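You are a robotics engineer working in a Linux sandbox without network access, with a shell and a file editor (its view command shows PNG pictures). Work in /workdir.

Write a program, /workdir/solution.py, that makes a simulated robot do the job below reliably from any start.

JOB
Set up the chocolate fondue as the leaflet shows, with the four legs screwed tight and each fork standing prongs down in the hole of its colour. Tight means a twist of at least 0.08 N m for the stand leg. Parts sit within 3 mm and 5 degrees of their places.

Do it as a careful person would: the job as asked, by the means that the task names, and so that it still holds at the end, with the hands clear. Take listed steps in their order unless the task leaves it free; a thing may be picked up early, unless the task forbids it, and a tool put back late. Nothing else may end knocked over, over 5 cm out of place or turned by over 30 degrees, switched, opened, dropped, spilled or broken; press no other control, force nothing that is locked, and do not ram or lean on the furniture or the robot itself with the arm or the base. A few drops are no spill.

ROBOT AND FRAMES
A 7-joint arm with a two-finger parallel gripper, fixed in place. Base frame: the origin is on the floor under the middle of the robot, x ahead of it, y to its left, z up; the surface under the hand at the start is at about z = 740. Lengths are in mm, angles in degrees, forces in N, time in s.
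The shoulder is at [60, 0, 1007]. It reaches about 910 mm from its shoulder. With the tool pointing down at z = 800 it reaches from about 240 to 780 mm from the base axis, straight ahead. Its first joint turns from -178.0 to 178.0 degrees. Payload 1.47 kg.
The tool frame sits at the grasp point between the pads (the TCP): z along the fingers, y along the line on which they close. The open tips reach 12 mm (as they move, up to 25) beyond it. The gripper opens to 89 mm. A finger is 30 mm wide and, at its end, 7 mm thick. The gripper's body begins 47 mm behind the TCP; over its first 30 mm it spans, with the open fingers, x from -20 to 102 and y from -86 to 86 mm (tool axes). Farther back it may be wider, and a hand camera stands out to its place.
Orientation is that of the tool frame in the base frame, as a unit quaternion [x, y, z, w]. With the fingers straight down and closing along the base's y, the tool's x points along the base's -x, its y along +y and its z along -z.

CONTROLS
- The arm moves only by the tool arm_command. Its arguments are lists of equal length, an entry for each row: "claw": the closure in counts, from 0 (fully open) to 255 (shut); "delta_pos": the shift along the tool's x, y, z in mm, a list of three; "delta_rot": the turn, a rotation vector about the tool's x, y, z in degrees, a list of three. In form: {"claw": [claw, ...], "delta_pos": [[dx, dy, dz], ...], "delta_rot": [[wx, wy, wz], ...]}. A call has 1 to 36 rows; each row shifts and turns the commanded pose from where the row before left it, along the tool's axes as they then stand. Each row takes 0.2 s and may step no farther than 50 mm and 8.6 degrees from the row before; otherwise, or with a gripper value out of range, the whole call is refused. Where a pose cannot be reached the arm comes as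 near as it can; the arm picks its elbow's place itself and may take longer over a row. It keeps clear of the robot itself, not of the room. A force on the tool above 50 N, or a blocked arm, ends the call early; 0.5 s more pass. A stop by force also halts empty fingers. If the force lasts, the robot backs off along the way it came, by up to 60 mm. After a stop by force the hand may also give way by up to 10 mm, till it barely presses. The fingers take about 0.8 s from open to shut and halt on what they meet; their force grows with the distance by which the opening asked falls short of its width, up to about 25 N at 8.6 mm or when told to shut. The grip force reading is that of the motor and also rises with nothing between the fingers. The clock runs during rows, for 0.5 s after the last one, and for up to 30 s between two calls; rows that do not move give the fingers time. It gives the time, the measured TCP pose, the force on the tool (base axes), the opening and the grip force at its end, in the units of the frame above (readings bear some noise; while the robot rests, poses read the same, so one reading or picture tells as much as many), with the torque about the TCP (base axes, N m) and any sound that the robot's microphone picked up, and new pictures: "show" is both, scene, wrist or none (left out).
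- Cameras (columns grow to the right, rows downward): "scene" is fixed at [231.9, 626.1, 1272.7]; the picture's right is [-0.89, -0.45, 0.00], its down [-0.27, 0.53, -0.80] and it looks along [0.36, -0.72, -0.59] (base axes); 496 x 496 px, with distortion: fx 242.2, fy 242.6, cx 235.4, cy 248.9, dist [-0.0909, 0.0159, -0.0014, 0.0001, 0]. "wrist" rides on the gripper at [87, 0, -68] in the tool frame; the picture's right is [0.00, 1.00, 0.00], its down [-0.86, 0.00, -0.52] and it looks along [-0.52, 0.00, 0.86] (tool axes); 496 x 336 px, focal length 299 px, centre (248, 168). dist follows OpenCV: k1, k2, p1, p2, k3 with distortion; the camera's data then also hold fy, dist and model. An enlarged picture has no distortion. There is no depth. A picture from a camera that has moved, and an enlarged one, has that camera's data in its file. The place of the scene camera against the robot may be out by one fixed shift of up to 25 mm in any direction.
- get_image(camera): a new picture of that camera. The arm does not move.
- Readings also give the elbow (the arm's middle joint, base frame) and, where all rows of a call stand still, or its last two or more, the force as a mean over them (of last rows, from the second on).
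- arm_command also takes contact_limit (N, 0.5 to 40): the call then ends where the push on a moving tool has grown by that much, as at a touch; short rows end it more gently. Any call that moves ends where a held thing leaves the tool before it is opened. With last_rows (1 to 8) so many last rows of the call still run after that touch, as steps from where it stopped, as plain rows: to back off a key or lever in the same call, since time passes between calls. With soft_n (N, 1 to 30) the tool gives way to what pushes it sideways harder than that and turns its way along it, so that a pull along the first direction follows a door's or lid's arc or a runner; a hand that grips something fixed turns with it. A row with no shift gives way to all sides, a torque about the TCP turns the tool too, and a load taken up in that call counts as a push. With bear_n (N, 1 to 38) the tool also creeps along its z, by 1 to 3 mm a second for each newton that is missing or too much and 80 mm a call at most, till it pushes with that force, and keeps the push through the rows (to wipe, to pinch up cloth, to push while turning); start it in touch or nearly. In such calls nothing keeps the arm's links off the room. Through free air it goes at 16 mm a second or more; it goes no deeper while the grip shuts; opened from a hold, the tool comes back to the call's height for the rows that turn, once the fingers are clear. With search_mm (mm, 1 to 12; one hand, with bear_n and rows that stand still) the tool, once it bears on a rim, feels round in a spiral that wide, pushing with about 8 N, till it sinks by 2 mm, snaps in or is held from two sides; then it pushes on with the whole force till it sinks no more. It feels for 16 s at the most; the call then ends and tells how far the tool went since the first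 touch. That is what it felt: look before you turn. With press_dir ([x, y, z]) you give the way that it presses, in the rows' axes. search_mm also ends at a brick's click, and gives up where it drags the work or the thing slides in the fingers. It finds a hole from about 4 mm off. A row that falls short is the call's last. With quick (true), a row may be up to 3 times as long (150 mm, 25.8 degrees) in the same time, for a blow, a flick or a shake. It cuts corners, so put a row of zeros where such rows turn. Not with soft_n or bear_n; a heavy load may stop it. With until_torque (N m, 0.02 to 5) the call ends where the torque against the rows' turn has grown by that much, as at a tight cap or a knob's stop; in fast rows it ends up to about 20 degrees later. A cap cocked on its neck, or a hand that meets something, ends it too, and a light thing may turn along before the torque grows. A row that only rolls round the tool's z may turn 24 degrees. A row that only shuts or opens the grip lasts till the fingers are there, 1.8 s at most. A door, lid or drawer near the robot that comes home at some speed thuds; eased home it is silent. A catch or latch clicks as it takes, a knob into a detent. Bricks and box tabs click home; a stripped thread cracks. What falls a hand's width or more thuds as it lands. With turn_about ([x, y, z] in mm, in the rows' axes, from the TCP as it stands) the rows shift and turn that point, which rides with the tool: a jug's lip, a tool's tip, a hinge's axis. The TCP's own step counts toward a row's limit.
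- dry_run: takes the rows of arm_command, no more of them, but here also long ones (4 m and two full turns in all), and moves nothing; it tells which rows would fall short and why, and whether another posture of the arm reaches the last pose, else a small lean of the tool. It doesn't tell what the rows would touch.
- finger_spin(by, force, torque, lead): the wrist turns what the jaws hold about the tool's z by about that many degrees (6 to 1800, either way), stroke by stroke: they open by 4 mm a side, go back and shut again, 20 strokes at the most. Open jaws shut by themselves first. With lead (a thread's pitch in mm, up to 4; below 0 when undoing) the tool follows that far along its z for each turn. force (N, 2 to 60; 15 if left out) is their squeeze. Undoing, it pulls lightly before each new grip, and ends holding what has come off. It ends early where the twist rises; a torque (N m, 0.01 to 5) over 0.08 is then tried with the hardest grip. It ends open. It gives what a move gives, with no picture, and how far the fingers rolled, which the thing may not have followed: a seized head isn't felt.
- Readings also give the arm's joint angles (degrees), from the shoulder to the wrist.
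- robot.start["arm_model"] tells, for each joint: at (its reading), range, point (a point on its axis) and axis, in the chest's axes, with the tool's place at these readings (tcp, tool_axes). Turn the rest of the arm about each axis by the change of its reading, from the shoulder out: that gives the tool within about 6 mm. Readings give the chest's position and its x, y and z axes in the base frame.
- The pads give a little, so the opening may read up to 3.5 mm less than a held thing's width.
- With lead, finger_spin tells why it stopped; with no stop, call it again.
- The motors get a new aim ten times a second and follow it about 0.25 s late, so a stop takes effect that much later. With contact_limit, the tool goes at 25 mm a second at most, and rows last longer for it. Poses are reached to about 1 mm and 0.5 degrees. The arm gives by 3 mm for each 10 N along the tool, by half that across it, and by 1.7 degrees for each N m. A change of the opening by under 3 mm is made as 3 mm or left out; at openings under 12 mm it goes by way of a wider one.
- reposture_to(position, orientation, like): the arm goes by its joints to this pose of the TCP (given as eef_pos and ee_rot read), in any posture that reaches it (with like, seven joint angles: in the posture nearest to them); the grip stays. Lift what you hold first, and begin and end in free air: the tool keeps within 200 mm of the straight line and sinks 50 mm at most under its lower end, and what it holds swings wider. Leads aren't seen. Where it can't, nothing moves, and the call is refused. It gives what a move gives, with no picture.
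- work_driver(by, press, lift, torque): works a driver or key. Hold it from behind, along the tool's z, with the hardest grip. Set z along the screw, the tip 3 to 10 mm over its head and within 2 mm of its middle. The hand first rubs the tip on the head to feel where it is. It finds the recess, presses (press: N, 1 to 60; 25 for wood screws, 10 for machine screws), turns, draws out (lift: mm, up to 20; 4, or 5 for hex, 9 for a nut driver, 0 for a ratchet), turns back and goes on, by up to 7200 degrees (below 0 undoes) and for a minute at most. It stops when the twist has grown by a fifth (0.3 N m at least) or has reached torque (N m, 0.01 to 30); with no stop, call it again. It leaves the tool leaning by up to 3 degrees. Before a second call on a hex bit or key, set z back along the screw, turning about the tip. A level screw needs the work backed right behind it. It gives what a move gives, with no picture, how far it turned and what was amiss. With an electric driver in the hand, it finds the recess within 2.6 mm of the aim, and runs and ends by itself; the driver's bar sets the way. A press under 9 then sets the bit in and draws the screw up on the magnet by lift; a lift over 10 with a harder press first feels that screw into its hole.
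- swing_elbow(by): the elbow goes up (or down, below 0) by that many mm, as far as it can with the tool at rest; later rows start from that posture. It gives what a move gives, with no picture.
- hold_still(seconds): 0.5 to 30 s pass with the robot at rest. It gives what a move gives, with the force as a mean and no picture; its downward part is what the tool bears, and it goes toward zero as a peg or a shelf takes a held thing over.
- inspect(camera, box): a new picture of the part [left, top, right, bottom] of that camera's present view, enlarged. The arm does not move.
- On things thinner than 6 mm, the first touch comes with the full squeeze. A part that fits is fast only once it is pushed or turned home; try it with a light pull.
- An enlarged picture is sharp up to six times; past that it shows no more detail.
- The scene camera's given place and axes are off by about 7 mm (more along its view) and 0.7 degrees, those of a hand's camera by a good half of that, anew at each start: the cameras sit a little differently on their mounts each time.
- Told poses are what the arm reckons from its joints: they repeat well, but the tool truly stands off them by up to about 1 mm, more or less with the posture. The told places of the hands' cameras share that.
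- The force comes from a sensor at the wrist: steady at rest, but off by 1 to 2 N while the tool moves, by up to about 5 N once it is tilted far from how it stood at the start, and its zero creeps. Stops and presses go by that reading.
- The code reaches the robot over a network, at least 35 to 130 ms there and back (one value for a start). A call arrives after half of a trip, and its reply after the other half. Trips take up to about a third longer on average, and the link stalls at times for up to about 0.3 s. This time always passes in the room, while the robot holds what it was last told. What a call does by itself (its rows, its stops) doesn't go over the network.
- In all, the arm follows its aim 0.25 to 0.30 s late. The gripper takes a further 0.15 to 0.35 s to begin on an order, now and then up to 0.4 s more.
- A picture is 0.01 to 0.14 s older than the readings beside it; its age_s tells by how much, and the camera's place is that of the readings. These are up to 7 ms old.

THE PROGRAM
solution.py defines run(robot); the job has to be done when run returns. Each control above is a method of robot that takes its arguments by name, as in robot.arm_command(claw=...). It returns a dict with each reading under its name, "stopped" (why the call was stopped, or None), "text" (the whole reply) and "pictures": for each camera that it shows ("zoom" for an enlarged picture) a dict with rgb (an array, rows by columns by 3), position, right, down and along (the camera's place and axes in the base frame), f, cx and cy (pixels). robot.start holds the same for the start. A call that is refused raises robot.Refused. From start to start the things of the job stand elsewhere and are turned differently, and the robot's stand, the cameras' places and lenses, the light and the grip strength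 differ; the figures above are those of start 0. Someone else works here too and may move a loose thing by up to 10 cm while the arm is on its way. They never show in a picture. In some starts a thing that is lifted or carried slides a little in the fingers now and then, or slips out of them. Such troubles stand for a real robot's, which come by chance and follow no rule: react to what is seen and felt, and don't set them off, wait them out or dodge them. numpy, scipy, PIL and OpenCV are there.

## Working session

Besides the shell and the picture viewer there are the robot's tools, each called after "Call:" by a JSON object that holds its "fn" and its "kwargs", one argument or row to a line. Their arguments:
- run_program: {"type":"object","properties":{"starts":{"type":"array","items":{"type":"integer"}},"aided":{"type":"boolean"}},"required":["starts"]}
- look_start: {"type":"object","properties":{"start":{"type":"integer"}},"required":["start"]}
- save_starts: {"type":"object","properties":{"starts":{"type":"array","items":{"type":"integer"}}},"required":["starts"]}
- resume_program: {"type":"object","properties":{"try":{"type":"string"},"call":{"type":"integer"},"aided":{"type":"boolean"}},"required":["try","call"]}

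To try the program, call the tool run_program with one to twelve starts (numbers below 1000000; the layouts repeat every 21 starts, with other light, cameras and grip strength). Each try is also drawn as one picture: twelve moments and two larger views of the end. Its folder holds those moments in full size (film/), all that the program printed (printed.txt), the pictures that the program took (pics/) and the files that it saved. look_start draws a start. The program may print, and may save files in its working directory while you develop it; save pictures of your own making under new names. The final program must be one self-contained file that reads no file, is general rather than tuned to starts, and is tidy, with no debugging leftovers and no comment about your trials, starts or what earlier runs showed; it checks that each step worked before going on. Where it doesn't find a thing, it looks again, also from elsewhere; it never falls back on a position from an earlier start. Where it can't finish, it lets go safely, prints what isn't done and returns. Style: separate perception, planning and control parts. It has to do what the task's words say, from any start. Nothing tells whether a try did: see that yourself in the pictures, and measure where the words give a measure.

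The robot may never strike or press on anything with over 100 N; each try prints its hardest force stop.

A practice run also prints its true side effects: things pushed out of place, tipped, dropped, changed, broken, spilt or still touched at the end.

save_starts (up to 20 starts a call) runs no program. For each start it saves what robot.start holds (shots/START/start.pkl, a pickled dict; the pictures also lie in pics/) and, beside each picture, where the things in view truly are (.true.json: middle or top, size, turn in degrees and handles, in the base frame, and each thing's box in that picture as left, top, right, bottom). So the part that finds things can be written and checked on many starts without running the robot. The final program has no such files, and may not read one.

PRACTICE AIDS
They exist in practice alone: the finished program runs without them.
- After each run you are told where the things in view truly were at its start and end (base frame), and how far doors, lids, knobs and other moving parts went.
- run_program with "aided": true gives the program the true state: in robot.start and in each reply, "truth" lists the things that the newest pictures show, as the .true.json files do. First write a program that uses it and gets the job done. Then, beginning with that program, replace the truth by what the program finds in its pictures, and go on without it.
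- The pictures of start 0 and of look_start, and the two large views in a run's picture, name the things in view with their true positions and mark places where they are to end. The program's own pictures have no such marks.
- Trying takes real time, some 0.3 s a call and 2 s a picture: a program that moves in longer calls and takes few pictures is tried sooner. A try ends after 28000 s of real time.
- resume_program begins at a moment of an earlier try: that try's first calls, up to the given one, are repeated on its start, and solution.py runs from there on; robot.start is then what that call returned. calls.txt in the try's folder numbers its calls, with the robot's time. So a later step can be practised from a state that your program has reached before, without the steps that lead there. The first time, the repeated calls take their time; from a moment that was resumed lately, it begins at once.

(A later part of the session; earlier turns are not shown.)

```bash
cd /workdir && cat e10.py && cat dev.py && cat build.py && cat f.sh
```

```text
# fork insertion tests with injected errors; lid / pot probing on the table
RNG = np.random.default_rng(number())
_stick = Hands.stick_in; _gauge = Hands.gauge; ERR = [0]
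def gauge(s):
    _gauge(s)
    if ERR[0] and s.part.kind is FORK:
        s.grasp = replace(s.grasp, hold=s.grasp.hold @ shift(z=15) @ turn(Y, ERR[0]) @ shift(z=-15)); log('INJECT', ERR[0]); ERR[0] = 0
Hands.gauge = gauge
def stick(s, seat, target):
    if SEEN.get(seat.name) is None: SEEN[seat.name] = 1; ERR[0] = [0, 0, 0, 0, 2, -2, 3.5, -3.5, 9, -9][RNG.integers(10)]
    return _stick(s, seat, target)
Hands.stick_in = stick; SEEN = {}
def probe(job, kind, base, dz, depth):
    sc, arm, h = job.scene, job.arm, job.hands; part, under = sc.loose(kind)[0], sc.loose(base)[0]
    job.eyes.confirm(under); job.eyes.confirm(part)
    for _ in range(3):
        plan = Planner(sc, part).transfer(grasps_for(part), spun(shift(z=dz) @ under.at), depth + 14)
        if plan is None: return log('no plan')
        if h.approach(part, plan): break
    h.take(part, plan.grasp); target = h.bring([plan.target], depth + 14, plan.target); h.gauge()
    for x, y in [(0, 0), (1, 0), (-1, 0), (0, 1), (0, -1), (2, 0), (-2, 0), (0, 2), (0, -2), (3.5, 0), (-3.5, 0), (0, 3.5), (0, -3.5), (0, 0)]:
        tool = shift(x, y) @ target @ h.grasp.hold
        arm.align(shift(z=depth + 3) @ tool); arm.rest(); f0, t0 = arm.force, np.array(SPY.last['ft_torque'])
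        met = arm.feel(shift(z=1.5) @ tool, .6, 2.5); arm.rest(); f, t = arm.force - f0, np.array(SPY.last['ft_torque']) - t0
        t = 1000 * t - np.cross(h.held_at[:3, 3] - arm.tool[:3, 3], f)
        log('PROBE', kind.name, (x, y), (h.held_at - target)[:3, 3], met, 'F', f, 'at', np.array([-t[1], t[0]]) / max(f[2], .5))
        arm.line(shift(z=depth + 3) @ tool)
    arm.line(shift(z=depth + 14) @ tool); job.put_down(part)
def run(robot):
    job = setup(robot)
    def go():
        job.eyes.start()
        for s in SEATS:
            if s.kind is FORK and SPY.last['clock'] < 650: job.fill(s)
        if number() % 3 == 0: probe(job, LID, POT, 54.5, 8)
        if number() % 3 == 1: probe(job, POT, RING, 0, 15)
    guarded(job, go)
import pickle, time, os, traceback
np.set_printoptions(precision=1, suppress=True, linewidth=200)
LOG = open('log.txt', 'a')
class Spy:
    def __init__(s, robot):
        s.r = robot; s.start = robot.start; s.Refused = robot.Refused; s.n = 0; s.last = robot.start; s.truth = {}
    def __getattr__(s, name):
        def call(**k):
            s.n += 1
            try: rep = getattr(s.r, name)(**k)
            except s.Refused as e:
                log('REFUSED', name, str(e)[:200]); raise
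            if 'eef_pos' in rep: s.last = rep
            if 'truth' in rep: s.truth = rep['truth']
            st = rep.get('stopped')
            if name not in ('arm_command', 'get_image', 'inspect', 'hold_still', 'reposture_to') or (st and 'by as much' not in st) or 'bear_n' in k or 'sound' in rep['text']:
                log('   >', name, {a: b for a, b in k.items() if a not in ('claw', 'delta_pos', 'delta_rot', 'press_dir', 'like', 'orientation', 'position')}, '|', brief(rep))
            return rep
        return call
def brief(rep):
    skip = ('wrist_force', 'joints allow', 'clock', 'eef_pos', 'ee_rot', 'joint angles', 'elbow', 'chest', 'grasp_force')
    return ' ; '.join(l for l in rep['text'].split('\n') if l and not l.startswith(skip))[:520]
SPY = None
def log(*a):
    print('%4d %6.1f' % (SPY.n + BASE[0], SPY.last['clock']), *a, file=LOG, flush=True)
def six(t): return np.r_[t[:3, 3], rotation_vector(t)]
NV = [0]
def keep(view, tag, items=()):
    NV[0] += 1; f = 'v%03d_%s' % (NV[0], tag); st = dict(view.__dict__); st['fields'] = {}
    st['rgb'] = view.rgb.astype(np.uint8); del st['tone']; st['clear'] = view.clear > .5
    pickle.dump(dict(view=st, items=[(n, t) for n, t in items], truth=SPY.truth), open(f + '.pkl', 'wb'))
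    return f[:4]
LASTV = [None]
def true_near(p, r=25):
    c = [t for t in SPY.truth if np.linalg.norm(np.array(t['centre'][:2]) - p[:2]) < r and 'board' not in t['name']] if SPY.truth else []
    return ' '.join('T[%s %s y%s t%s]' % (t['name'][-6:], np.array(t['centre']) - p, t.get('yaw'), t.get('tilt')) for t in c)
KN = {k.name: k for k in KINDS}
BASE = [0]
def save_state(job, name):
    eyes = job.eyes; arm = eyes.arm; arm.rows([arm.tool], show='wrist'); S = eyes.scene
    pickle.dump(dict(mount=eyes.mount, claw=arm.claw, left=job.left, scene={**S.__dict__, 'parts': [{**p.__dict__, 'kind': p.kind.name} for p in S.parts]}), open('s%d.state' % (SPY.n + BASE[0]), 'wb'))
    log('STATE', name)
def load_state(job, run, call):
    eyes = job.eyes; d = pickle.load(open('/workdir/runs/%s/s%d.state' % (run, call), 'rb')); S = Scene.__new__(Scene); S.__dict__.update(d['scene']); parts = []
    for q in S.parts:
        p = Part.__new__(Part); p.__dict__.update(q); p.kind = KN[q['kind']]; parts.append(p)
    S.parts = parts; S.failed_grasps = []; eyes.scene = S; eyes.mount = d['mount']; eyes.lens.mount(d['mount']); eyes.arm.claw = d['claw']; BASE[0] = call; job.left = d['left']
def desc(pl):
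    if pl is None: return 'NONE'
    g = pl.grasp; z = g.hold[:3, 2]; t = pl.target @ g.hold
    return 'c%d w%d h%d ln%d sk%d cam%+d tilt%d' % (pl.cost, g.width, apply(g.hold, 25 * Z)[2], round(-np.degrees(np.arcsin(np.clip(z[2], -1, 1)))), rotation_vector(g.skew)[0], np.sign(g.hold[2, 0]), angle_between(t[:3, 2], -Z))
def safely(f, *a, **k):
    try: f(*a, **k)
    except Exception: log('HOOKBUG', traceback.format_exc()[-200:].replace('\n', ' '))
def hook(cls, name, after=None, before=None):
    f = getattr(cls, name) if cls else globals()[name]
    def g(*a, **k):
        if before: safely(before, *a, **k)
        r = f(*a, **k)
        if after: safely(after, r, *a, **k)
        return r
    if cls: setattr(cls, name, g)
    else: globals()[name] = g
def yawd(a, b): i = 2 - 2 * upright(b); return wrap(heading(a[:3, i]) - heading(b[:3, i]))
hook(Eyes, 'take', lambda r, s, p: LASTV.__setitem__(0, r))
def _m(r, s, part, limit, least=-1):
    at = part.at if r is None else r; v = LASTV[0]
    log('measure', part.kind.name, 'NO' if r is None else 'ok', '%.2f L%.2f' % (score([v], part.kind.outline_at(at), at, .6), likeness([v], part.kind, at)), 'B' * int(part.floor > TABLE), apply(at, part.kind.middle), 'moved', (at - part.at)[:3, 3], '%.1f' % yawd(at, part.at), keep(v, 'loc', [(part.kind.name, at)]))
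hook(Eyes, 'measure', _m)
hook(Eyes, 'view_from_above', lambda r, s, *a: log('above', r.eye, keep(r, 'above', [(p.kind.name, p.at) for p in s.scene.parts])) if s.scene else None)
hook(Eyes, 'start', lambda r, s: log('board', six(s.scene.board), 'mount', six(s.mount), [(k.name, s.scene.lacks(k)) for k in KINDS if s.scene.lacks(k)]))
def _pd(p): return '%s tilt%d %s%s' % (p.middle, angle_between(p.at[:3, 2], Z), 'A' * int(p.askew), 'B' * int(p.floor > TABLE))
hook(Eyes, 'search', lambda r, s, kind, near=None, colour=None: log('SEARCHED', kind.name, near, _pd(s.scene.parts[-1]) if r else 'NOTHING', 'cpu %d' % time.process_time()))
hook(None, 'identified', lambda r, vs, k, at, sc: log('examined', k.name, '%.2f' % r[0], _pd(r[1]), [keep(v, 'exam', [(k.name, r[1].at)]) for v in vs], true_near(r[1].middle, 40)))
hook(Eyes, 'without_known', lambda r, s, vs, k: log('searchviews', [keep(v, 'wide', []) for v in vs]) if len(vs) <= 4 and vs[0].f < 310 else None)
hook(Arm, 'feel', lambda r, s, goal, pace, force: log('met', (s.tool - goal)[:3, 3], s.force) if r and force == 5 else None)
hook(Planner, 'carry_low', lambda r, *a: None if r else log('NO LOW ROUTE'))
hook(Arm, 'reposture', lambda r, s, t, like: log('reposture', r, t[:3, 3], (s.joints - like).round()))
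hook(None, 'plan_move', lambda r, sc, part, seat: log('plan', part.kind.name, desc(r[0]), 'END' if r[1] else 'table', r[0] and r[0].posture.round(), 'cpu %d' % time.process_time()))
def _rel(v, a, b): return '%s %s' % (v.tool[:3, :3].T @ (apply(a, apply(inverse(b) @ v.tool, 15 * Z)) - apply(v.tool, 15 * Z)), v.tool[:3, :3].T @ rotation_vector(a @ inverse(b)))
hook(None, 'as_gripped', lambda r, v, k, at: log('gripped w%.1f' % v.opening, _rel(v, r, at), '%.2f' % score([v], k.outline_at(r), r, .8, least=.3), keep(v, 'grip', [(k.name, r)])))
hook(None, 'in_hand', lambda r, v, k, at: log('in_hand w%.1f' % v.opening, _rel(v, r, at), '%.2f %.2f' % (score([v], k.outline_at(r), at, .8, least=.3), score([v], k.outline_at(r), r, .8, least=.3)), keep(v, 'held', [(k.name, at), (k.name, r)]), true_near(apply(r, k.middle))))
hook(None, 'track_board', lambda r, v, b: log('track', 'LOST' if r is None else '%s %.2f s%.2f n%d' % ((r - b)[:2, 3], yawd(r, b), score([v], BOARD_SIGNS, r, 1.0, least=0), BOARD_SIGNS.in_picture(r, v)[3].sum()), keep(v, 'board', [('board', b if r is None else r)])))
hook(None, 'socket_matches', lambda r, v, at: log('ring_turn %.1f %.2f' % (wrap(heading(at[:3, 0]) + best_turn(r)[0], 90), best_turn(r)[1]), keep(v, 'ring', [('ring', at)]), true_near(at[:3, 3])))
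hook(None, 'on_seat', lambda r, vs, k, at: len(vs) == 2 and log('on_seat', k.name, (r[0] - at)[:3, 3], rotation_vector(r[0] @ inverse(at)), '%.2f' % r[1], [keep(v, 'seat', [(k.name, r[0])]) for v in vs], true_near(apply(at, k.middle), 8)))
hook(None, 'under_lid', lambda r, v, at: log('under_lid', (r - at)[:2, 3], '%.2f' % score([v], POT_MOUTH, r, .8, least=.1), POT_MOUTH.in_picture(r, v)[3].sum()))
hook(Hands, 'lower', lambda r, s, *a: log('lowered %.1f' % r, 'touch' if s.arm.stopped else 'FREE', s.arm.joints.round()))
_z = [0]
def _b(s, *a): _z[0] = s.tool
hook(Arm, 'settle_in', lambda r, s, *a: log('settled', (s.tool - _z[0])[:3, 3]), _b)
hook(Arm, 'spin', lambda r, s, *a: log('spun', (s.tool - _z[0])[:3, 3], s.joints.round()), _b)
def _tr(job, t):
    log('TROUBLE', t, '|', [f.name for f in traceback.extract_tb(t.__traceback__) if f.name != 'g'], job.arm.tool[:3, 3], 'w%.1f' % job.arm.opening)
    if not isinstance(t, Missing): keep(job.eyes.view(), 'trouble', [(p.kind.name, p.at) for p in job.scene.parts]); SPY.get_image(camera='scene')
hook(Job, 'recover', before=_tr)
hook(Job, 'fill', before=lambda j, seat: save_state(j, '==== ' + seat.name))
def setup(robot):
    global SPY
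    SPY = Spy(robot); return Job(SPY)
def number(): return int(os.getcwd().split('start')[-1].split('_')[0])
def guarded(job, f):
    try: f()
    except Exception: log('CRASH', traceback.format_exc()[-900:])
    log('END', {k: v for k, v in job.left.items() if v != 'not begun'}, len(job.left), 'cpu %d' % time.process_time())
hook(None, 'fork_in_hand', lambda r, vs, at: log('fork_in_hand', _rel(vs[0], r, at), '%.2f' % score(vs, HELD_HANDLE, r, .3, least=.3), [keep(v, 'hfork', [('fork', at), ('fork', r)]) for v in vs], true_near(apply(r, FORK.middle))))
_feel = Arm.feel
def feel(s, goal, pace, force):
    r = _feel(s, goal, pace, force)
    if any(f.name == 'stick_in' for f in traceback.extract_stack()): log('tap', r, '%.1f' % (s.tool - goal)[2, 3], s.force)
    return r
Arm.feel = feel
_rest = Arm.rest
def rest(s):
    _rest(s)
    if any(f.name == 'centre_in_hole' for f in traceback.extract_stack()): WIG.append('%.1f:%.1f' % ((s.tool - WIG[0][0])[:3, 3] @ WIG[0][1], (WIG[0][2] - s.force) @ WIG[0][1]))
Arm.rest = rest; WIG = []
hook(Hands, 'centre_in_hole', lambda r, *a: log('wiggle', r, *WIG[1:]), lambda s, way, idle: WIG.__setitem__(slice(None), [(s.arm.tool, way, idle)]))
import glob,sys
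s=''.join(open(f).read() for f in sorted(glob.glob('/workdir/src/*.py'))).rstrip('\n')+'\n'
open('/workdir/sol.py','w').write(s)
if len(sys.argv)>1:
    for a in sys.argv[1:]:
        if a!='final': s+='\n\n'+open(f'/workdir/{a}.py').read()
    open('/workdir/solution.py','w').write(s)
#!/bin/bash
awk -v a=$2 -v b=$3 '$1>=a && $1<=b' runs/$1/log.txt | grep -v "${X:-reposture True\|above\|measure.* ok}" | sed 's/  */ /g; s/\[ /[/g; s/mean force.*the tool went since the first touch//; s/; the commanded pose.*//' | cut -c1-${4:-200}
```

```bash
cd /workdir && for r in runs/026_start20*; do echo == $r; grep -E "fork_in_hand|INJECT|tap|wiggle|TROUBLE" $r/log.txt | cut -c1-150 | head -40; done 2>&1 | head -220
```

```text
== runs/026_start2001
  95  185.7 fork_in_hand [-2.2 -0.5  0.8] [-0.  -1.5  0. ] 0.59 ['v008'] T[e fork [0.5 1.  2.2] y0.0 t0]
  97  185.7 fork_in_hand [-1.8 -0.5  0.5] [ 0.  -1.2 -0. ] 0.63 ['v009', 'v010'] T[e fork [0.6 1.  1.8] y0.0 t0]
 102  194.5 tap True 11.1 [-0.2 -1.9  0.6]
 108  201.6 tap True 13.4 [-0.5 -1.2  1.1]
 114  210.7 tap False -0.2 [1.7 0.3 0.9]
 128  225.2 wiggle True 1.7:2.0 -1.2:-2.1
 129  231.1 tap True 7.0 [-0.4 -1.4  1.2]
 163  284.1 fork_in_hand [-2.  -0.2  0.5] [-0.  -1.5  0. ] 0.64 ['v017'] T[e fork [ 0.4 -0.5  2.6] y-92.0 t0]
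 165  284.1 fork_in_hand [-1.5 -0.2 -0.4] [ 0.  -1.2 -0. ] 0.67 ['v018', 'v019'] T[e fork [ 1.1 -0.6  2. ] y-92.0 t0]
 165  284.1 INJECT 2
 170  292.2 tap True 13.3 [-0.1 -1.   0.2]
 176  299.4 tap True 13.3 [-0.8 -0.8  0. ]
 182  306.7 tap True 11.7 [-1.2 -0.2 -0.7]
 188  313.6 tap True 13.4 [-0.6 -0.5 -0.1]
 194  321.0 tap True 12.9 [-0.5 -0.4 -0.4]
 197  325.2 tap True 13.5 [-0.7 -0.7 -0.2]
 203  332.6 tap True 13.5 [-0.8 -0.7 -0.1]
 208  338.9 tap True 12.8 [-0.5 -0.3  0.2]
 214  348.2 tap False 0.1 [ 0.2  0.2 -1.1]
 238  372.9 wiggle True 1.6:-0.4 4.2:2.7 -1.5:-0.8 -3.0:-3.2
 239  378.8 tap True 7.0 [-0.4  0.5  0.4]
 269  428.0 fork_in_hand [-0.8 -0.2 -1.5] [ 0.  -0.3 -0. ] 0.54 ['v026'] T[e fork [1.7 1.6 0.3] y-18.0 t1]
 271  428.0 fork_in_hand [-1.  -0.1 -1.2] [ 0.  -0.5 -0. ] 0.58 ['v027', 'v028'] T[e fork [1.5 1.4 0.5] y-18.0 t1]
 276  438.4 tap False -0.8 [-3.2 -0.9  0.8]
 295  458.0 wiggle True 1.3:5.2 -1.8:-0.4 -2.9:-4.1
 296  463.6 tap True 10.7 [-0.1 -0.7  1.3]
 330  522.2 fork_in_hand [-1.5 -0.3 -0.6] [-0.  -0.7 -0. ] 0.44 ['v035'] T[e fork [0.4 1.2 1.6] y14.0 t0]
 332  522.2 fork_in_hand [ 6.  -0.1 -3.1] [-0.  -8.5 -0. ] 0.60 ['v036', 'v037'] T[e fork [ 0.4 10.  -5.9] y14.0 t0]
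 337  533.0 tap False -1.3 [-0.2 -0.5  0.6]
 365  561.9 wiggle False 1.4:0.2 3.5:0.3 4.9:0.2 5.8:0.2 8.2:0.5 -1.6:-1.9
 366  563.1 TROUBLE the outer right fork does not go in | ['fill', 'install', 'seat', 'insert'] [622.9 369.4 953.9] w11.6
 430  680.2 fork_in_hand [-5.2 -0.8  3.4] [ 0.  -1.1 -0. ] 0.55 ['v052'] T[e fork [0.4 0.9 4.4] y-140.0 t1]
 432  680.2 fork_in_hand [-6.6 -0.7  4.8] [-0. -2.  0.] 0.37 ['v053', 'v054'] T[e fork [0.3 0.8 6.4] y-140.0 t1]
 437  689.8 tap True 9.1 [-0.7 -0.6  1. ]
 443  697.9 tap True 8.6 [-1.  -0.7  0.9]
 447  704.9 tap False -1.3 [-0.6 -0.9 -0.1]
 478  737.0 wiggle False 1.6:0.7 2.8:1.2 -1.5:-0.1 -3.2:0.0 -4.2:-0.6 -6.3:-0.6 -7.3:-0.6
 479  738.2 TROUBLE the outer right fork does not go in | ['fill', 'install', 'seat', 'insert'] [605.2 360.5 972.8] w11.6
 485  748.1 fork_in_hand [ 2.5  0.7 -2.4] [-0.   0.7 -0. ] 0.60 ['v056'] T[e fork [ 1.5 -1.6 -1.9] y11.0 t95]
 487  748.1 fork_in_hand [ 3.   0.7 -3.1] [-0.  1. -0.] 0.60 ['v057', 'v058'] T[e fork [ 1.2 -0.8 -2. ] y11.0 t95]
== runs/026_start2002
  90  174.6 fork_in_hand [-2.4 -0.2  0.4] [-0.  -1.6 -0. ] 0.67 ['v009'] T[e fork [-1.  -0.7  2. ] y-135.0 t0]
  92  174.6 fork_in_hand [-1.6 -0.3 -0.8] [-0.  -1.1 -0. ] 0.63 ['v010', 'v011'] T[e fork [-0.6 -1.5  1.4] y-135.0 t0]
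  92  174.6 INJECT 9
  97  185.2 tap False -0.0 [ 0.3 -0.5  0. ]
 141  230.1 wiggle False 1.3:0.2 2.7:0.3 4.2:0.4 6.4:0.4 8.3:0.6 -1.4:0.1 -3.5:0.4 -4.4:0.0 -5.9:0.4 -8.0:0.6
 142  231.3 TROUBLE the inner left fork does not go in | ['fill', 'install', 'seat', 'insert'] [714.3 186.4 960.2] w11.5
 148  239.7 fork_in_hand [0.  0.5 1.3] [ 0.   6.1 -0. ] 0.49 ['v013'] T[e fork [ 0.4 -0.9 -0.9] y-88.0 t82]
 150  239.7 fork_in_hand [-0.3  0.7  1.7] [ 0.   4.9 -0. ] 0.45 ['v014', 'v015'] T[e fork [ 0.6 -0.6 -1.2] y-88.0 t82]
 185  295.1 fork_in_hand [-2.1  0.3  0.7] [-0.  -2.1 -0. ] 0.67 ['v021'] T[e fork [ 0.3 -1.   0.9] y-137.0 t0]
 187  295.1 fork_in_hand [-1.3  0.2 -0.3] [-0. -1. -0.] 0.67 ['v022', 'v023'] T[e fork [ 0.3 -1.4  0.2] y-137.0 t0]
 192  305.4 tap False 0.2 [-2.1  1.2  0.9]
 205  318.6 wiggle True 1.8:2.2 -1.1:-3.6
 206  324.2 tap True 8.2 [-0.5  0.6  0.7]
 233  368.2 fork_in_hand [-1.6 -0.   0.2] [-0.  -2.2  0. ] 0.63 ['v030'] T[e fork [-0.2 -1.3  1.5] y-154.0 t0]
 235  368.2 fork_in_hand [-1.2 -0.1 -0.6] [-0.  -1.5  0. ] 0.69 ['v031', 'v032'] T[e fork [-0.1 -1.7  1.1] y-154.0 t0]
 235  368.2 INJECT 9
 240  377.4 tap True 11.4 [ 0.4 -0.2  1.2]
 245  384.3 tap True 10.5 [-0.1  0.   0.9]
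 248  388.8 tap True 12.6 [ 0.3 -0.3  0.7]
 252  394.2 tap True 11.4 [ 0.4 -0.2  0.9]
 255  398.6 tap True 12.1 [ 0.4 -0.2  0.6]
 261  406.2 tap True 11.3 [-0.2  0.2  1. ]
 267  413.8 tap True 12.3 [0.2 0.  0.5]
 273  422.6 tap False 1.8 [ 2.8 -0.3  1. ]
 306  455.9 wiggle False 1.8:-0.2 2.7:-0.2 4.7:-0.1 5.7:-0.3 7.5:-0.4 -1.2:-2.6
 307  457.2 TROUBLE the inner right fork does not go in | ['fill', 'install', 'seat', 'insert'] [713.2  23.2 957.8] w12.1
 313  465.9 fork_in_hand [ 1.8  0.7 -0.7] [ -0.  -11.7   0. ] 0.58 ['v034'] T[e fork [-0.  -0.5 -4.2] y179.0 t93]
 315  465.9 fork_in_hand [ 2.   0.8 -2. ] [ 0.  -7.5  0. ] 0.75 ['v035', 'v036'] T[e fork [ 0.1 -0.7 -2.5] y179.0 t93]
 387  591.8 fork_in_hand [-0.3 -1.1 -0.8] [ 0.   1.1 -0. ] 0.27 ['v052'] T[e fork [-17.3  -2.2   5.3] y-83.0 t13]
 389  591.8 fork_in_hand [ 5.7 -0.6 -0.2] [ 0. -7. -0.] 0.27 ['v053', 'v054'] T[e fork [-14.8  -1.    0.9] y-83.0 t13]
 394  602.7 tap False -1.1 [ 0.1  0.1 -0.3]
 431  640.6 wiggle False 1.7:-0.4 2.8:-0.1 4.6:-0.0 5.7:-0.1 7.7:-0.1 -1.6:0.1 -2.3:0.3 -4.3:-0.3 -5.5:0.3 -7.5:-0.1
 432  641.8 TROUBLE the inner right fork does not go in | ['fill', 'install', 'seat', 'insert'] [698.4   2.6 956.3] w11.5
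 438  651.5 fork_in_hand [-2.8 -1.3 -4.9] [ 0.  -0.3  0. ] 0.34 ['v056'] T[e fork [ 1.4 -2.1  9.8] y179.0 t96]
 440  651.5 fork_in_hand [-2.8 -1.3 -3.4] [-0.   1.3  0. ] 0.30 ['v057', 'v058'] T[e fork [ 1.4 -2.1 12.1] y179.0 t96]
 480  725.5 fork_in_hand [-4.2 -0.5 -4. ] [ -0.  -12.9   0. ] 0.52 ['v064'] T[e fork [-5.6 -2.4  5.8] y-81.0 t13]
 482  725.5 fork_in_hand [ 6.9 -0.1  2.6] [-0.  -0.6  0. ] 0.65 ['v065', 'v066'] T[e fork [-22.   -6.5  -4.1] y-81.0 t13]
 487  736.3 tap False -0.2 [ 0.2  0.  -0.4]
 526  776.2 wiggle False 1.2:0.1 3.0:0.3 4.2:0.1 6.2:0.1 7.4:0.1 -1.5:0.2 -2.5:0.3 -4.6:-0.1 -6.4:-0.0 -8.0:0.2
 527  777.4 TROUBLE the inner right fork does not go in | ['fill', 'install', 'seat', 'insert'] [695.2  -0.2 954.6] w11.5
== runs/026_start2003
  89  173.6 fork_in_hand [-2.4 -0.1  2. ] [-0. -2. -0.] 0.61 ['v008'] T[e fork [-0.6  1.1  2.1] y-95.0 t0]
  91  173.6 fork_in_hand [-1.6 -0.   0.7] [-0.  -1.3 -0. ] 0.68 ['v009', 'v010'] T[e fork [0.3 0.9 1.5] y-95.0 t0]
  91  173.6 INJECT -3.5
  93  178.9 tap True 14.4 [ 2.   1.5 -0.1]
  99  188.2 tap False 0.6 [ 2.8  1.6 -0.4]
 112  201.0 wiggle True 1.3:3.5 -0.9:-2.7
 113  206.7 tap True 8.5 [1.6 1.6 0.1]
 147  258.7 fork_in_hand [-2.5  0.2  2.3] [ 0.  -2.5  0. ] 0.62 ['v017'] T[e fork [-0.6  1.1  1.9] y-94.0 t1]
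 149  258.7 fork_in_hand [-1.8  0.2  1. ] [-0.  -1.6 -0. ] 0.70 ['v018', 'v019'] T[e fork [0.1 1.  1.3] y-94.0 t1]
 154  267.0 tap True 13.0 [ 1.9  0.8 -0.4]
 160  273.7 tap True 14.0 [2.2 1.1 0.1]
 166  282.5 tap False 0.2 [ 2.1  1.3 -1. ]
 183  299.3 wiggle True 1.4:0.2 3.0:1.6 -1.4:-1.0
 184  305.0 tap True 8.7 [1.9 1.2 0.2]
 218  357.8 fork_in_hand [-1.1 -0.6 -0.6] [ 0.  -1.1  0. ] 0.48 ['v026'] T[e fork [0.6 2.4 0.9] y11.0 t1]
 220  357.8 fork_in_hand [-1.3 -0.9 -0.4] [-0. -1.  0.] 0.53 ['v027', 'v028'] T[e fork [1.  2.1 1.1] y11.0 t1]
 220  357.8 INJECT -9
 222  363.2 tap True 14.2 [ 1.5 -0.9  0.4]
 228  370.2 tap True 14.6 [ 1.7 -1.   0.1]
 234  377.5 tap True 13.7 [ 1.6 -1.1  0.2]
 240  384.5 tap True 14.5 [ 1.5 -1.2  0.3]
 246  391.6 tap True 13.9 [ 1.4 -1.1  0.3]
 252  398.5 tap True 14.3 [ 1.6 -1.   0.3]
 257  404.4 tap True 13.9 [ 1.3 -0.9  0. ]
 263  411.0 tap True 15.2 [ 1.8 -1.  -0.1]
 269  418.8 tap True 12.6 [ 1.7 -1.3  0.3]
 271  420.3 TROUBLE the middle right fork does not go in | ['fill', 'install', 'seat', 'insert'] [598.3 399.5 967.3] w11.6
 333  534.0 fork_in_hand [-0.9  0.3  0.7] [-0.  -0.7 -0. ] 0.45 ['v042'] T[e fork [ 0.2 -0.4  1.7] y-138.0 t90]
 335  534.0 fork_in_hand [-2.6  0.6  1.8] [ 0.  -4.8  0. ] 0.54 ['v043', 'v044'] T[e fork [ 1.7 -1.8  1. ] y-138.0 t90]
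 369  599.6 fork_in_hand [-1.4  0.5 -1. ] [-0.   1.2 -0. ] 0.50 ['v048'] T[e fork [ 1.1  1.8 -1.1] y-64.0 t0]
 371  599.6 fork_in_hand [-2.3  0.4 -0.5] [ 0.  -0.5 -0. ] 0.59 ['v049', 'v050'] T[e fork [1.6 2.5 0.2] y-64.0 t0]
 376  610.2 tap False 0.3 [ 1.6 -1.   0.1]
 390  624.3 wiggle True 1.4:1.0 -1.8:-0.9 -2.7:-0.7 -4.4:-1.4
 391  629.9 tap True 9.7 [ 1.7 -0.9  1.1]
 425  681.6 fork_in_hand [-1.2 -0.5 -0.1] [-0.  -0.2 -0. ] 0.45 ['v057'] T[e fork [0.1 1.5 1.2] y9.0 t0]
 427  681.6 fork_in_hand [-1.  -0.5 -0.6] [ 0.  -0.7  0. ] 0.55 ['v058', 'v059'] T[e fork [-0.1  2.3  1.1] y9.0 t0]
 427  681.6 INJECT 9
 432  690.6 tap True 11.9 [ 1.7 -0.5 -0.4]
 438  697.9 tap True 10.6 [ 1.8 -0.8 -0.5]
 444  704.8 tap True 12.9 [ 1.4 -1.3 -0.4]
== runs/026_start2004
  87  175.8 fork_in_hand [-2.4  0.3 -0.2] [-0. -1.  0.] 0.61 ['v008'] T[e fork [1.4 0.  2.3] y-73.0 t0]
  89  175.8 fork_in_hand [-2.3  0.3 -0.6] [ 0.  -1.3 -0. ] 0.66 ['v009', 'v010'] T[e fork [2.  0.1 2.2] y-73.0 t0]
  89  175.8 INJECT -3.5
  94  185.5 tap True 11.3 [1.4 0.2 0.8]
 100  195.0 tap False -1.2 [-0.6  0.2 -0.1]
 112  208.1 wiggle True 1.3:2.1 -1.0:-3.2
 113  213.9 tap True 8.8 [-0.5  1.6  0.7]
 147  271.4 fork_in_hand [-1.2  0.  -0.1] [-0.  -0.5  0. ] 0.46 ['v017'] T[e fork [0.4 0.8 0.7] y32.0 t1]
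 149  271.4 fork_in_hand [-1.2  0.  -0.2] [-0.  -0.7 -0. ] 0.51 ['v018', 'v019'] T[e fork [0.3 1.  0.7] y32.0 t1]
 149  271.4 INJECT 3.5
 154  280.3 tap True 14.3 [-0.2  0.1  0.6]
 158  285.9 tap True 14.0 [0.  0.8 0.7]
 164  293.2 tap True 14.2 [-0.1  0.1  0.8]
 167  297.5 tap True 14.2 [-0.2  0.5  1.2]
 173  305.1 tap True 14.1 [-0.1  0.5  1.2]
 179  312.8 tap True 14.2 [-0.1  0.2  0.8]
 185  320.4 tap True 14.2 [-0.3  0.2  0.8]
 188  324.8 tap True 13.5 [-0.1  0.7  0.8]
 191  331.2 tap False 1.1 [-1.   0.2  0.4]
 205  346.4 wiggle True 1.2:3.2 -1.5:-2.4
 206  352.4 tap True 7.0 [-1.1  0.2  0.9]
 240  409.8 fork_in_hand [-0.9 -0.2 -0.6] [ 0.  -0.3  0. ] 0.47 ['v026'] T[e fork [0.6 1.4 0.5] y15.0 t0]
 242  409.8 fork_in_hand [-1.2 -0.1 -0.3] [-0.  -0.7 -0. ] 0.59 ['v027', 'v028'] T[e fork [0.6 1.3 0.7] y15.0 t0]
 242  409.8 INJECT 2
 247  418.9 tap True 14.2 [-0.2  0.5  1. ]
 251  424.3 tap True 13.9 [0.2 0.3 1. ]
 257  434.0 tap False 0.8 [-1.8 -1.2  0.6]
 270  448.1 wiggle True 1.7:4.0 -1.7:-2.3
 271  454.1 tap True 8.0 [-0.7  0.4  0.8]
 302  509.5 fork_in_hand [-2.4  0.  -0. ] [ 0.  -0.2  0. ] 0.50 ['v035'] T[e fork [-0.5  0.   1.3] y15.0 t0]
 304  509.5 fork_in_hand [-2.5  0.   0.2] [-0.  -0.8  0. ] 0.58 ['v036', 'v037'] T[e fork [-0.6  0.2  1.5] y15.0 t0]
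 309  520.8 tap False -0.5 [ 0.  -0.2  0.2]
 322  535.3 wiggle True 1.6:2.7 -1.4:-4.0
 323  541.1 tap True 8.0 [-0.4  0.5  0.5]
 357  597.4 fork_in_hand [-1.6 -0.3 -0.3] [ 0.  -0.8  0. ] 0.57 ['v044'] T[e fork [ 0.7 -0.9  1.4] y-92.0 t0]
 359  597.4 fork_in_hand [-1.5 -0.1 -0.7] [-0.  -1.2 -0. ] 0.67 ['v045', 'v046'] T[e fork [ 1.4 -0.7  1.4] y-92.0 t0]
 359  597.4 INJECT -3.5
 364  606.5 tap True 13.9 [-0.1  0.4  0.6]
 370  616.2 tap False -0.8 [-0.5  0.2 -0.1]
 385  632.5 wiggle True 1.5:-0.4 2.8:3.6 -1.3:-3.6
== runs/026_start2005
  85  176.4 fork_in_hand [-2.2 -0.8 -0.2] [-0. -2. -0.] 0.60 ['v009'] T[e fork [ 1.1 -0.9  0.5] y-94.0 t0]
  87  176.4 fork_in_hand [-2.  -0.8 -0.5] [ 0.  -1.8  0. ] 0.63 ['v010', 'v011'] T[e fork [ 1.3 -0.9  0.3] y-94.0 t0]
  92  185.8 tap True 12.9 [-0.7  0.2  0.8]
  98  193.3 tap True 13.8 [-0.7 -0.2  0.8]
 104  202.8 tap False -0.4 [-0.5 -0.5  0. ]
 118  218.2 wiggle True 1.1:2.3 -1.9:-2.9
 119  223.9 tap True 9.8 [-0.4 -0.6  1.2]
 153  281.5 fork_in_hand [-2.6  0.1  0.2] [-0.  -1.8  0. ] 0.57 ['v018'] T[e fork [ 0.3 -0.1  1.4] y13.0 t1]
 155  281.5 fork_in_hand [-2.3 -0.  -0.1] [-0.  -1.6  0. ] 0.68 ['v019', 'v020'] T[e fork [0.4 0.1 1.2] y13.0 t1]
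 155  281.5 INJECT -3.5
 160  290.2 tap True 14.2 [-0.3 -1.   0.1]
 166  300.0 tap False 1.1 [-0.1 -0.3  0.3]
 185  320.9 wiggle True 1.2:4.5 -1.2:-0.9 -2.5:-4.1
 186  326.9 tap True 7.8 [-0.3 -0.7  0.5]
 219  380.7 fork_in_hand [-2.1  0.7 -1.2] [ 0.  -0.7 -0. ] 0.43 ['v027'] T[e fork [-0.3  1.5  0.2] y12.0 t0]
 221  380.7 fork_in_hand [-2.4  0.7 -0.9] [ 0.  -0.7 -0. ] 0.59 ['v028', 'v029'] T[e fork [-0.2  1.2  0.4] y12.0 t0]
 221  380.7 INJECT -2
 226  390.3 tap True 12.4 [-0.4 -0.5  0.6]
 232  397.6 tap True 14.1 [-0.1 -0.4  0.9]
 238  405.3 tap True 14.2 [ 0.3 -0.7  1. ]
 244  412.8 tap True 14.2 [ 0.1 -0.4  0.9]
 250  420.5 tap True 12.7 [-0.1  0.   0.7]
 256  430.0 tap False -0.1 [ 0.1 -0.1  0.3]
 273  448.8 wiggle True 1.1:-0.2 2.1:4.2 -1.1:-3.3
 274  454.7 tap True 8.4 [ 0.2 -0.1  0.8]
 307  510.2 fork_in_hand [-1.6  0.1 -0.6] [ 0.  -0.5 -0. ] 0.50 ['v036'] T[e fork [-0.3  1.   1. ] y14.0 t0]
 309  510.2 fork_in_hand [-1.8  0.2 -0.4] [ 0. -1. -0.] 0.56 ['v037', 'v038'] T[e fork [-0.4  1.2  1.2] y14.0 t0]
 309  510.2 INJECT 2
 314  519.6 tap True 14.0 [-0.1 -0.5  0.9]
 317  524.0 tap True 13.4 [ 0.  -0.2  1.1]
 323  531.7 tap True 12.6 [-0.9 -1.   0.9]
 329  539.2 tap True 13.8 [-0.9 -0.5  1.2]
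 335  546.8 tap True 13.1 [-0.2 -1.3  1. ]
 341  554.2 tap True 13.5 [ 0.  -0.9  0.7]
 347  562.0 tap True 13.6 [-0.2 -0.1  1. ]
 353  569.8 tap True 13.1 [ 0.3 -0.7  1.1]
 359  579.4 tap False 0.2 [-0.4 -0.4  0. ]
 372  593.7 wiggle True 1.7:4.2 -1.6:-2.3
 373  599.5 tap True 8.0 [-0.3 -0.5  1.5]
 407  656.3 fork_in_hand [-2.3 -0.8 -0.1] [ 0.  -0.2  0. ] 0.55 ['v045'] T[e fork [-0.3 -0.2  0.7] y-94.0 t1]
== runs/026_start2006
  92  182.1 fork_in_hand [-3.6 -0.2  0.7] [ 0. -1. -0.] 0.58 ['v008'] T[e fork [-0.  -0.5  0.2] y-172.0 t0]
  94  182.1 fork_in_hand [-3.2 -0.4 -0.1] [-0.  -1.2 -0. ] 0.66 ['v009', 'v010'] T[e fork [-0.2 -1.5 -0.1] y-172.0 t0]
  99  190.3 tap True 15.4 [ 0.2 -0.1  1.1]
 102  194.3 tap True 15.3 [ 0.4 -0.1  0.7]
 106  201.8 tap False -0.8 [ 0.6 -0.1  0. ]
 124  220.2 wiggle True 1.3:-0.3 2.9:4.6 -0.4:-3.3
 125  225.8 tap True 9.1 [1.1 0.1 0.7]
 159  279.0 fork_in_hand [-3.7  0.1  0.5] [-0.  -1.2 -0. ] 0.59 ['v017'] T[e fork [-0.6 -1.1  0.8] y154.0 t1]
 161  279.0 fork_in_hand [-3.4  0.1  0.1] [-0.  -1.2 -0. ] 0.69 ['v018', 'v019'] T[e fork [-0.7 -1.5  0.5] y154.0 t1]
 161  279.0 INJECT 9
 166  288.4 tap True 12.7 [0.4 0.3 1. ]
 172  295.8 tap True 11.3 [0.7 0.3 1.3]
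 177  301.9 tap True 13.5 [ 0.4 -0.3  1. ]
 183  309.5 tap True 11.6 [ 0.6 -0.6  0.7]
```

```bash
cd /workdir && cat src/38_seats.py && cat src/10_dims.py && cat t51.py
```

```text
# ======================================================================================
# Planning: where the parts go
# ======================================================================================


@dataclass
class Seat:
    """The place of one part, in the board's frame."""

    name: str
    kind: Kind
    at: np.ndarray
    depth: float            # how far above the seat the part may first touch something
    drop: float = 0.0       # how far above the seat it is let go
    spins: tuple = tuple(ANY_SPIN)
    on: Kind = None         # a part on which it is to be centred
    hole: int = None
    play: float = 2.5       # how much higher than that it may bear
    yaws: tuple = (0, 0)    # how it is turned at each try

    @property
    def rise(self):
        """How far above the place of letting go the part is brought."""
        return self.depth - self.drop + 14

    def place(self, scene):
        at = scene.board @ self.at
        bases = [part for part in scene.parts if part.kind is self.on and part.placed]
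        return shift(*(bases[0].at - at)[:2, 3]) @ at if bases else at

    def targets(self, scene):
        return spun(shift(z=self.drop) @ self.place(scene), self.spins)


def side(y):
    return "left" if y > 0 else "right"


def corner(x, y):
    return ("back " if x > 0 else "front ") + side(y)


RING_HEIGHT = BOARD_TOP + LEG_SHOULDER
POT_HEIGHT = RING_HEIGHT - 1
SEATS = (
    [Seat(f"{corner(x, y)} leg", LEG, shift(x, y, BOARD_TOP), STUD_TOP - BOARD_TOP, THREAD_LENGTH, play=1.8) for x, y in STUDS]
    + [Seat("tea light holder", HOLDER, shift(z=SEAT_FLOOR), 6.0),
       Seat("tea light", TEA_LIGHT, shift(z=22.7), 9.0, on=HOLDER),
       Seat("ring", RING, shift(z=RING_HEIGHT), 9.5, spins=(0, 90, 180, 270), yaws=(0, 1.5, -1.5, 3, -3)),
       Seat("pot", POT, shift(z=POT_HEIGHT), 15.0, spins=(180,)),
       Seat("lid", LID, shift(z=POT_HEIGHT + 54.5), 22.0, on=POT)]
    + [Seat(f"{corner(x, y)} dish", DISH, shift(x, y, SEAT_FLOOR), 6.0) for x, y in DISH_SEATS]
    + [Seat(f"{('inner', 'middle', 'outer')[i % 3]} {side(HOLES[i][1])} fork", FORK, shift(*HOLES[i], FORK_FOOT), 60.0, hole=i)
       for i in (0, 3, 4, 5, 1, 2)])
TABLE_RISE = 15.0
# Guesses at how a fork that misses its hole has swung between the pads, and how far the hand is off to the side
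FORK_TAPS = [(0, 0), (2, 0), (-2, 0), (1, 2), (-1, -2), (1, -2), (-1, 2), (4, 0), (-4, 0)]


def sits(kind, at, place):
    """Whether a part at this pose is in its place. A fork may lean in its hole."""
    lean, height = angle_between(at[:3, 2], Z), abs(at[2, 3] - place[2, 3])
    if kind is FORK:
        return distance(at @ shift(z=BLOCK_TOP - FORK_FOOT), place) < 6 and height < 12 and lean < 8
    turned = kind is POT and abs(wrap(heading(at[:3, 0]) - heading(place[:3, 0]))) > 3.5
    return distance(at, place) < 2.6 and height < 3 and lean < 3 and not turned


def at_rest(kind, at):
    """The pose in which a part comes to rest when it is let go on the table at this one."""
    if upright(at):
        return shift(*at[:2, 3]) @ turn(Z, heading(at[:3, 0])) @ STANDING
    return shift(*at[:2, 3]) @ turn(Z, heading(at[:3, 2])) @ kind.rests[kind is FORK].pose


def standing_places(scene, part):
    return [at for place in resting_places(scene, part, STANDING)[:3] for at in spun(place, ANY_SPIN[::2])]


def lying_places(scene, part):
    rest = part.kind.rests[part.kind is FORK].pose
    return [at for place in resting_places(scene, part, rest, (180, 130, 230))[:6] for at in spun(place, (0, 15, -15))]


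def easy_places(scene, part):
    """Poses on the table from which the part is easy to take."""
    stands, lies = part.kind is not FORK, part.kind.is_rod
    return (standing_places(scene, part) if stands else []) + (lying_places(scene, part) if lies else [])


def plan_aside(scene, part):
    """A transfer that puts the part down within easy reach; None if there is none."""
    planner, grasps, places = Planner(scene, part), grasps_for(part), easy_places(scene, part)
    return (planner.transfer(grasps, places, TABLE_RISE, limit=240)
            or planner.transfer(grasps + odd_grasps(part), places, TABLE_RISE))


def plan_move(scene, part, seat):
    """The next transfer that brings the part nearer to its seat, if there is one, and whether it ends there.

    A leg that lies is first stood up, to be taken along its axis. A part that lies askew, or can be
    taken only awkwardly or not so that it goes into its seat, is first put down within easy reach.
    """
    if part.askew:
        return plan_aside(scene, part), False
    planner, grasps = Planner(scene, part), grasps_for(part)
    ends = part.kind is not LEG or upright(part.at)
    if ends:
        onward = ([grasp for grasp in grasps if part.kind is not LEG or grasp.cost == 0], seat.targets(scene), seat.rise)
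    else:
        onward = (grasps, standing_places(scene, part), TABLE_RISE)
    plan = planner.transfer(*onward, limit=130 + 100 * part.moves)
    aside = None if plan else plan_aside(scene, part)
    return (aside, False) if aside else (plan or planner.transfer(*onward), ends)


def nearest_blocker(scene, part):
    """The loose part that is most likely to be in the way of this one; None if all are well clear of it."""
    others = [other for other in scene.parts if not (other is part or other.placed or other.kind is FORK)]
    gaps = [cKDTree(other.points).query(part.points[::5])[0].min() - 0.5 * other.kind.box[1, 2] + 40 * other.moves
            for other in others]
    return others[np.argmin(gaps)] if others and min(gaps) < 90 else None

# ======================================================================================
# Dimensions of the hand and of the parts
# ======================================================================================

TABLE = 740.0
FULL_OPENING = 88.9
RELEASE = 9.0           # how much wider than a part the fingers open to let it go
CAMERA_IN_TOOL = frame([-0.517, 0, 0.856], Y, [86.5, 0, -67.4])

BOARD_HALF = (90.0, 172.0)
BOARD_TOP, SEAT_FLOOR = 22.0, 16.0
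BLOCK_TOP = 84.0
BLOCK_X, BLOCK_Y = (60.5, 86.5), (67.0, 169.0)
STUDS = [(40.0, 40.0), (40.0, -40.0), (-40.0, 40.0), (-40.0, -40.0)]
STUD_TOP = 30.0
DISH_SEATS = [(17.7, 126.7), (17.7, -126.7), (-52.5, 126.7), (-52.5, -126.7)]
HOLES = [(73.5, side * y) for side in (1, -1) for y in (84.2, 118.3, 152.4)]

MAT_END = -450.0

LEG_SHOULDER = 70.0
THREAD_PITCH, THREAD_LENGTH = 1.0, 4.0
FORK_REST_HEIGHT = 24.0
FORK_FOOT = 24.0        # the height of the bottom of the fork holes


def tip_depth(opening):
    """How far the finger tips reach beyond the TCP: they swing forward as they close."""
    return np.sqrt(55.0 ** 2 - (35.5 - (FULL_OPENING - opening) / 2) ** 2) - 30.0


def finger_boxes(opening):
    """The fingers as boxes (low corner, high corner) in the tool frame."""
    y, tip = opening / 2, tip_depth(opening)
    swing = 0.13 * opening
    one = np.array([[[-15, y, tip - 40], [15, y + 7, tip]],
                    [[-8, y, tip - 42], [8, y + 14, tip - 8]],
                    [[-14, y - 1, tip - 53], [14, y + 17, tip - 40]],
                    [[-14, y * 0.6, tip - 72], [14, y + 27, tip - 50]],
                    [[-8, y * 0.6, tip - 76 - swing], [8, y + 53 - swing, tip - 55]]])
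    other = one.copy()
    other[:, :, 1] = -one[:, ::-1, 1]
    return np.concatenate([one, other])


BODY_BOXES = np.array([[[-22, -52, -80], [25, 52, -47]],
                       [[-30, -52, -120], [31, 52, -80]],
                       [[-38, -48, -185], [38, 48, -120]],
                       [[-57, -18, -122], [-30, 18, -81]],
                       [[30, -8, -128], [80, 8, -88]],
                       [[72, -22, -102], [103, 22, -64]]], float)


def corners(boxes):
    pick = np.array(list(itertools.product((0, 1), repeat=3)))
    return boxes[:, pick, np.arange(3)]

import re,glob,sys
n=0;miss=0
for d in sorted(glob.glob('runs/02[2-9]_start*')+glob.glob('runs/03*_start*')):
    if not re.search(sys.argv[1],d): continue
    try: L=open(d+'/log.txt').read().split('\n')
    except: continue
    cur=None; seat=''; out=[]
    for l in L:
        l=re.sub(r'  *',' ',l).replace('[ ','[')
        if 'STATE ====' in l: seat=l.split('==== ')[1]
        if ' plan ' in l:
            cur=None
            if 'plan fork' in l and 'END' in l and 'NONE' not in l: cur=[l.split()[0],seat[:-5],re.search(r'ln\S+',l).group(0),re.search(r'cam\S+ tilt\d+',l).group(0)]; out.append(cur)
        elif cur:
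            if 'lowered' in l: cur.append('L'+l.split()[3])
            if 'settled' in l: cur.append('S'+l.split('settled ')[1].replace(' ',','))
            if 'on_seat' in l: cur.append('seat'+re.search(r' (-?\d\.\d\d) \[\'',l).group(1))
            if 'TROUBLE' in l: cur.append('!'+l.split('TROUBLE')[1][:22].replace(' ','_'))
    for c in out:
        ls=[x for x in c[4:] if x[0]=='L']
        if not ls: continue
        n+=1
        if float(ls[0][1:])>5 or any('!' in x for x in c): miss+=1; print(d[5:].replace('_start','/'),*c)
print(n,miss)
```

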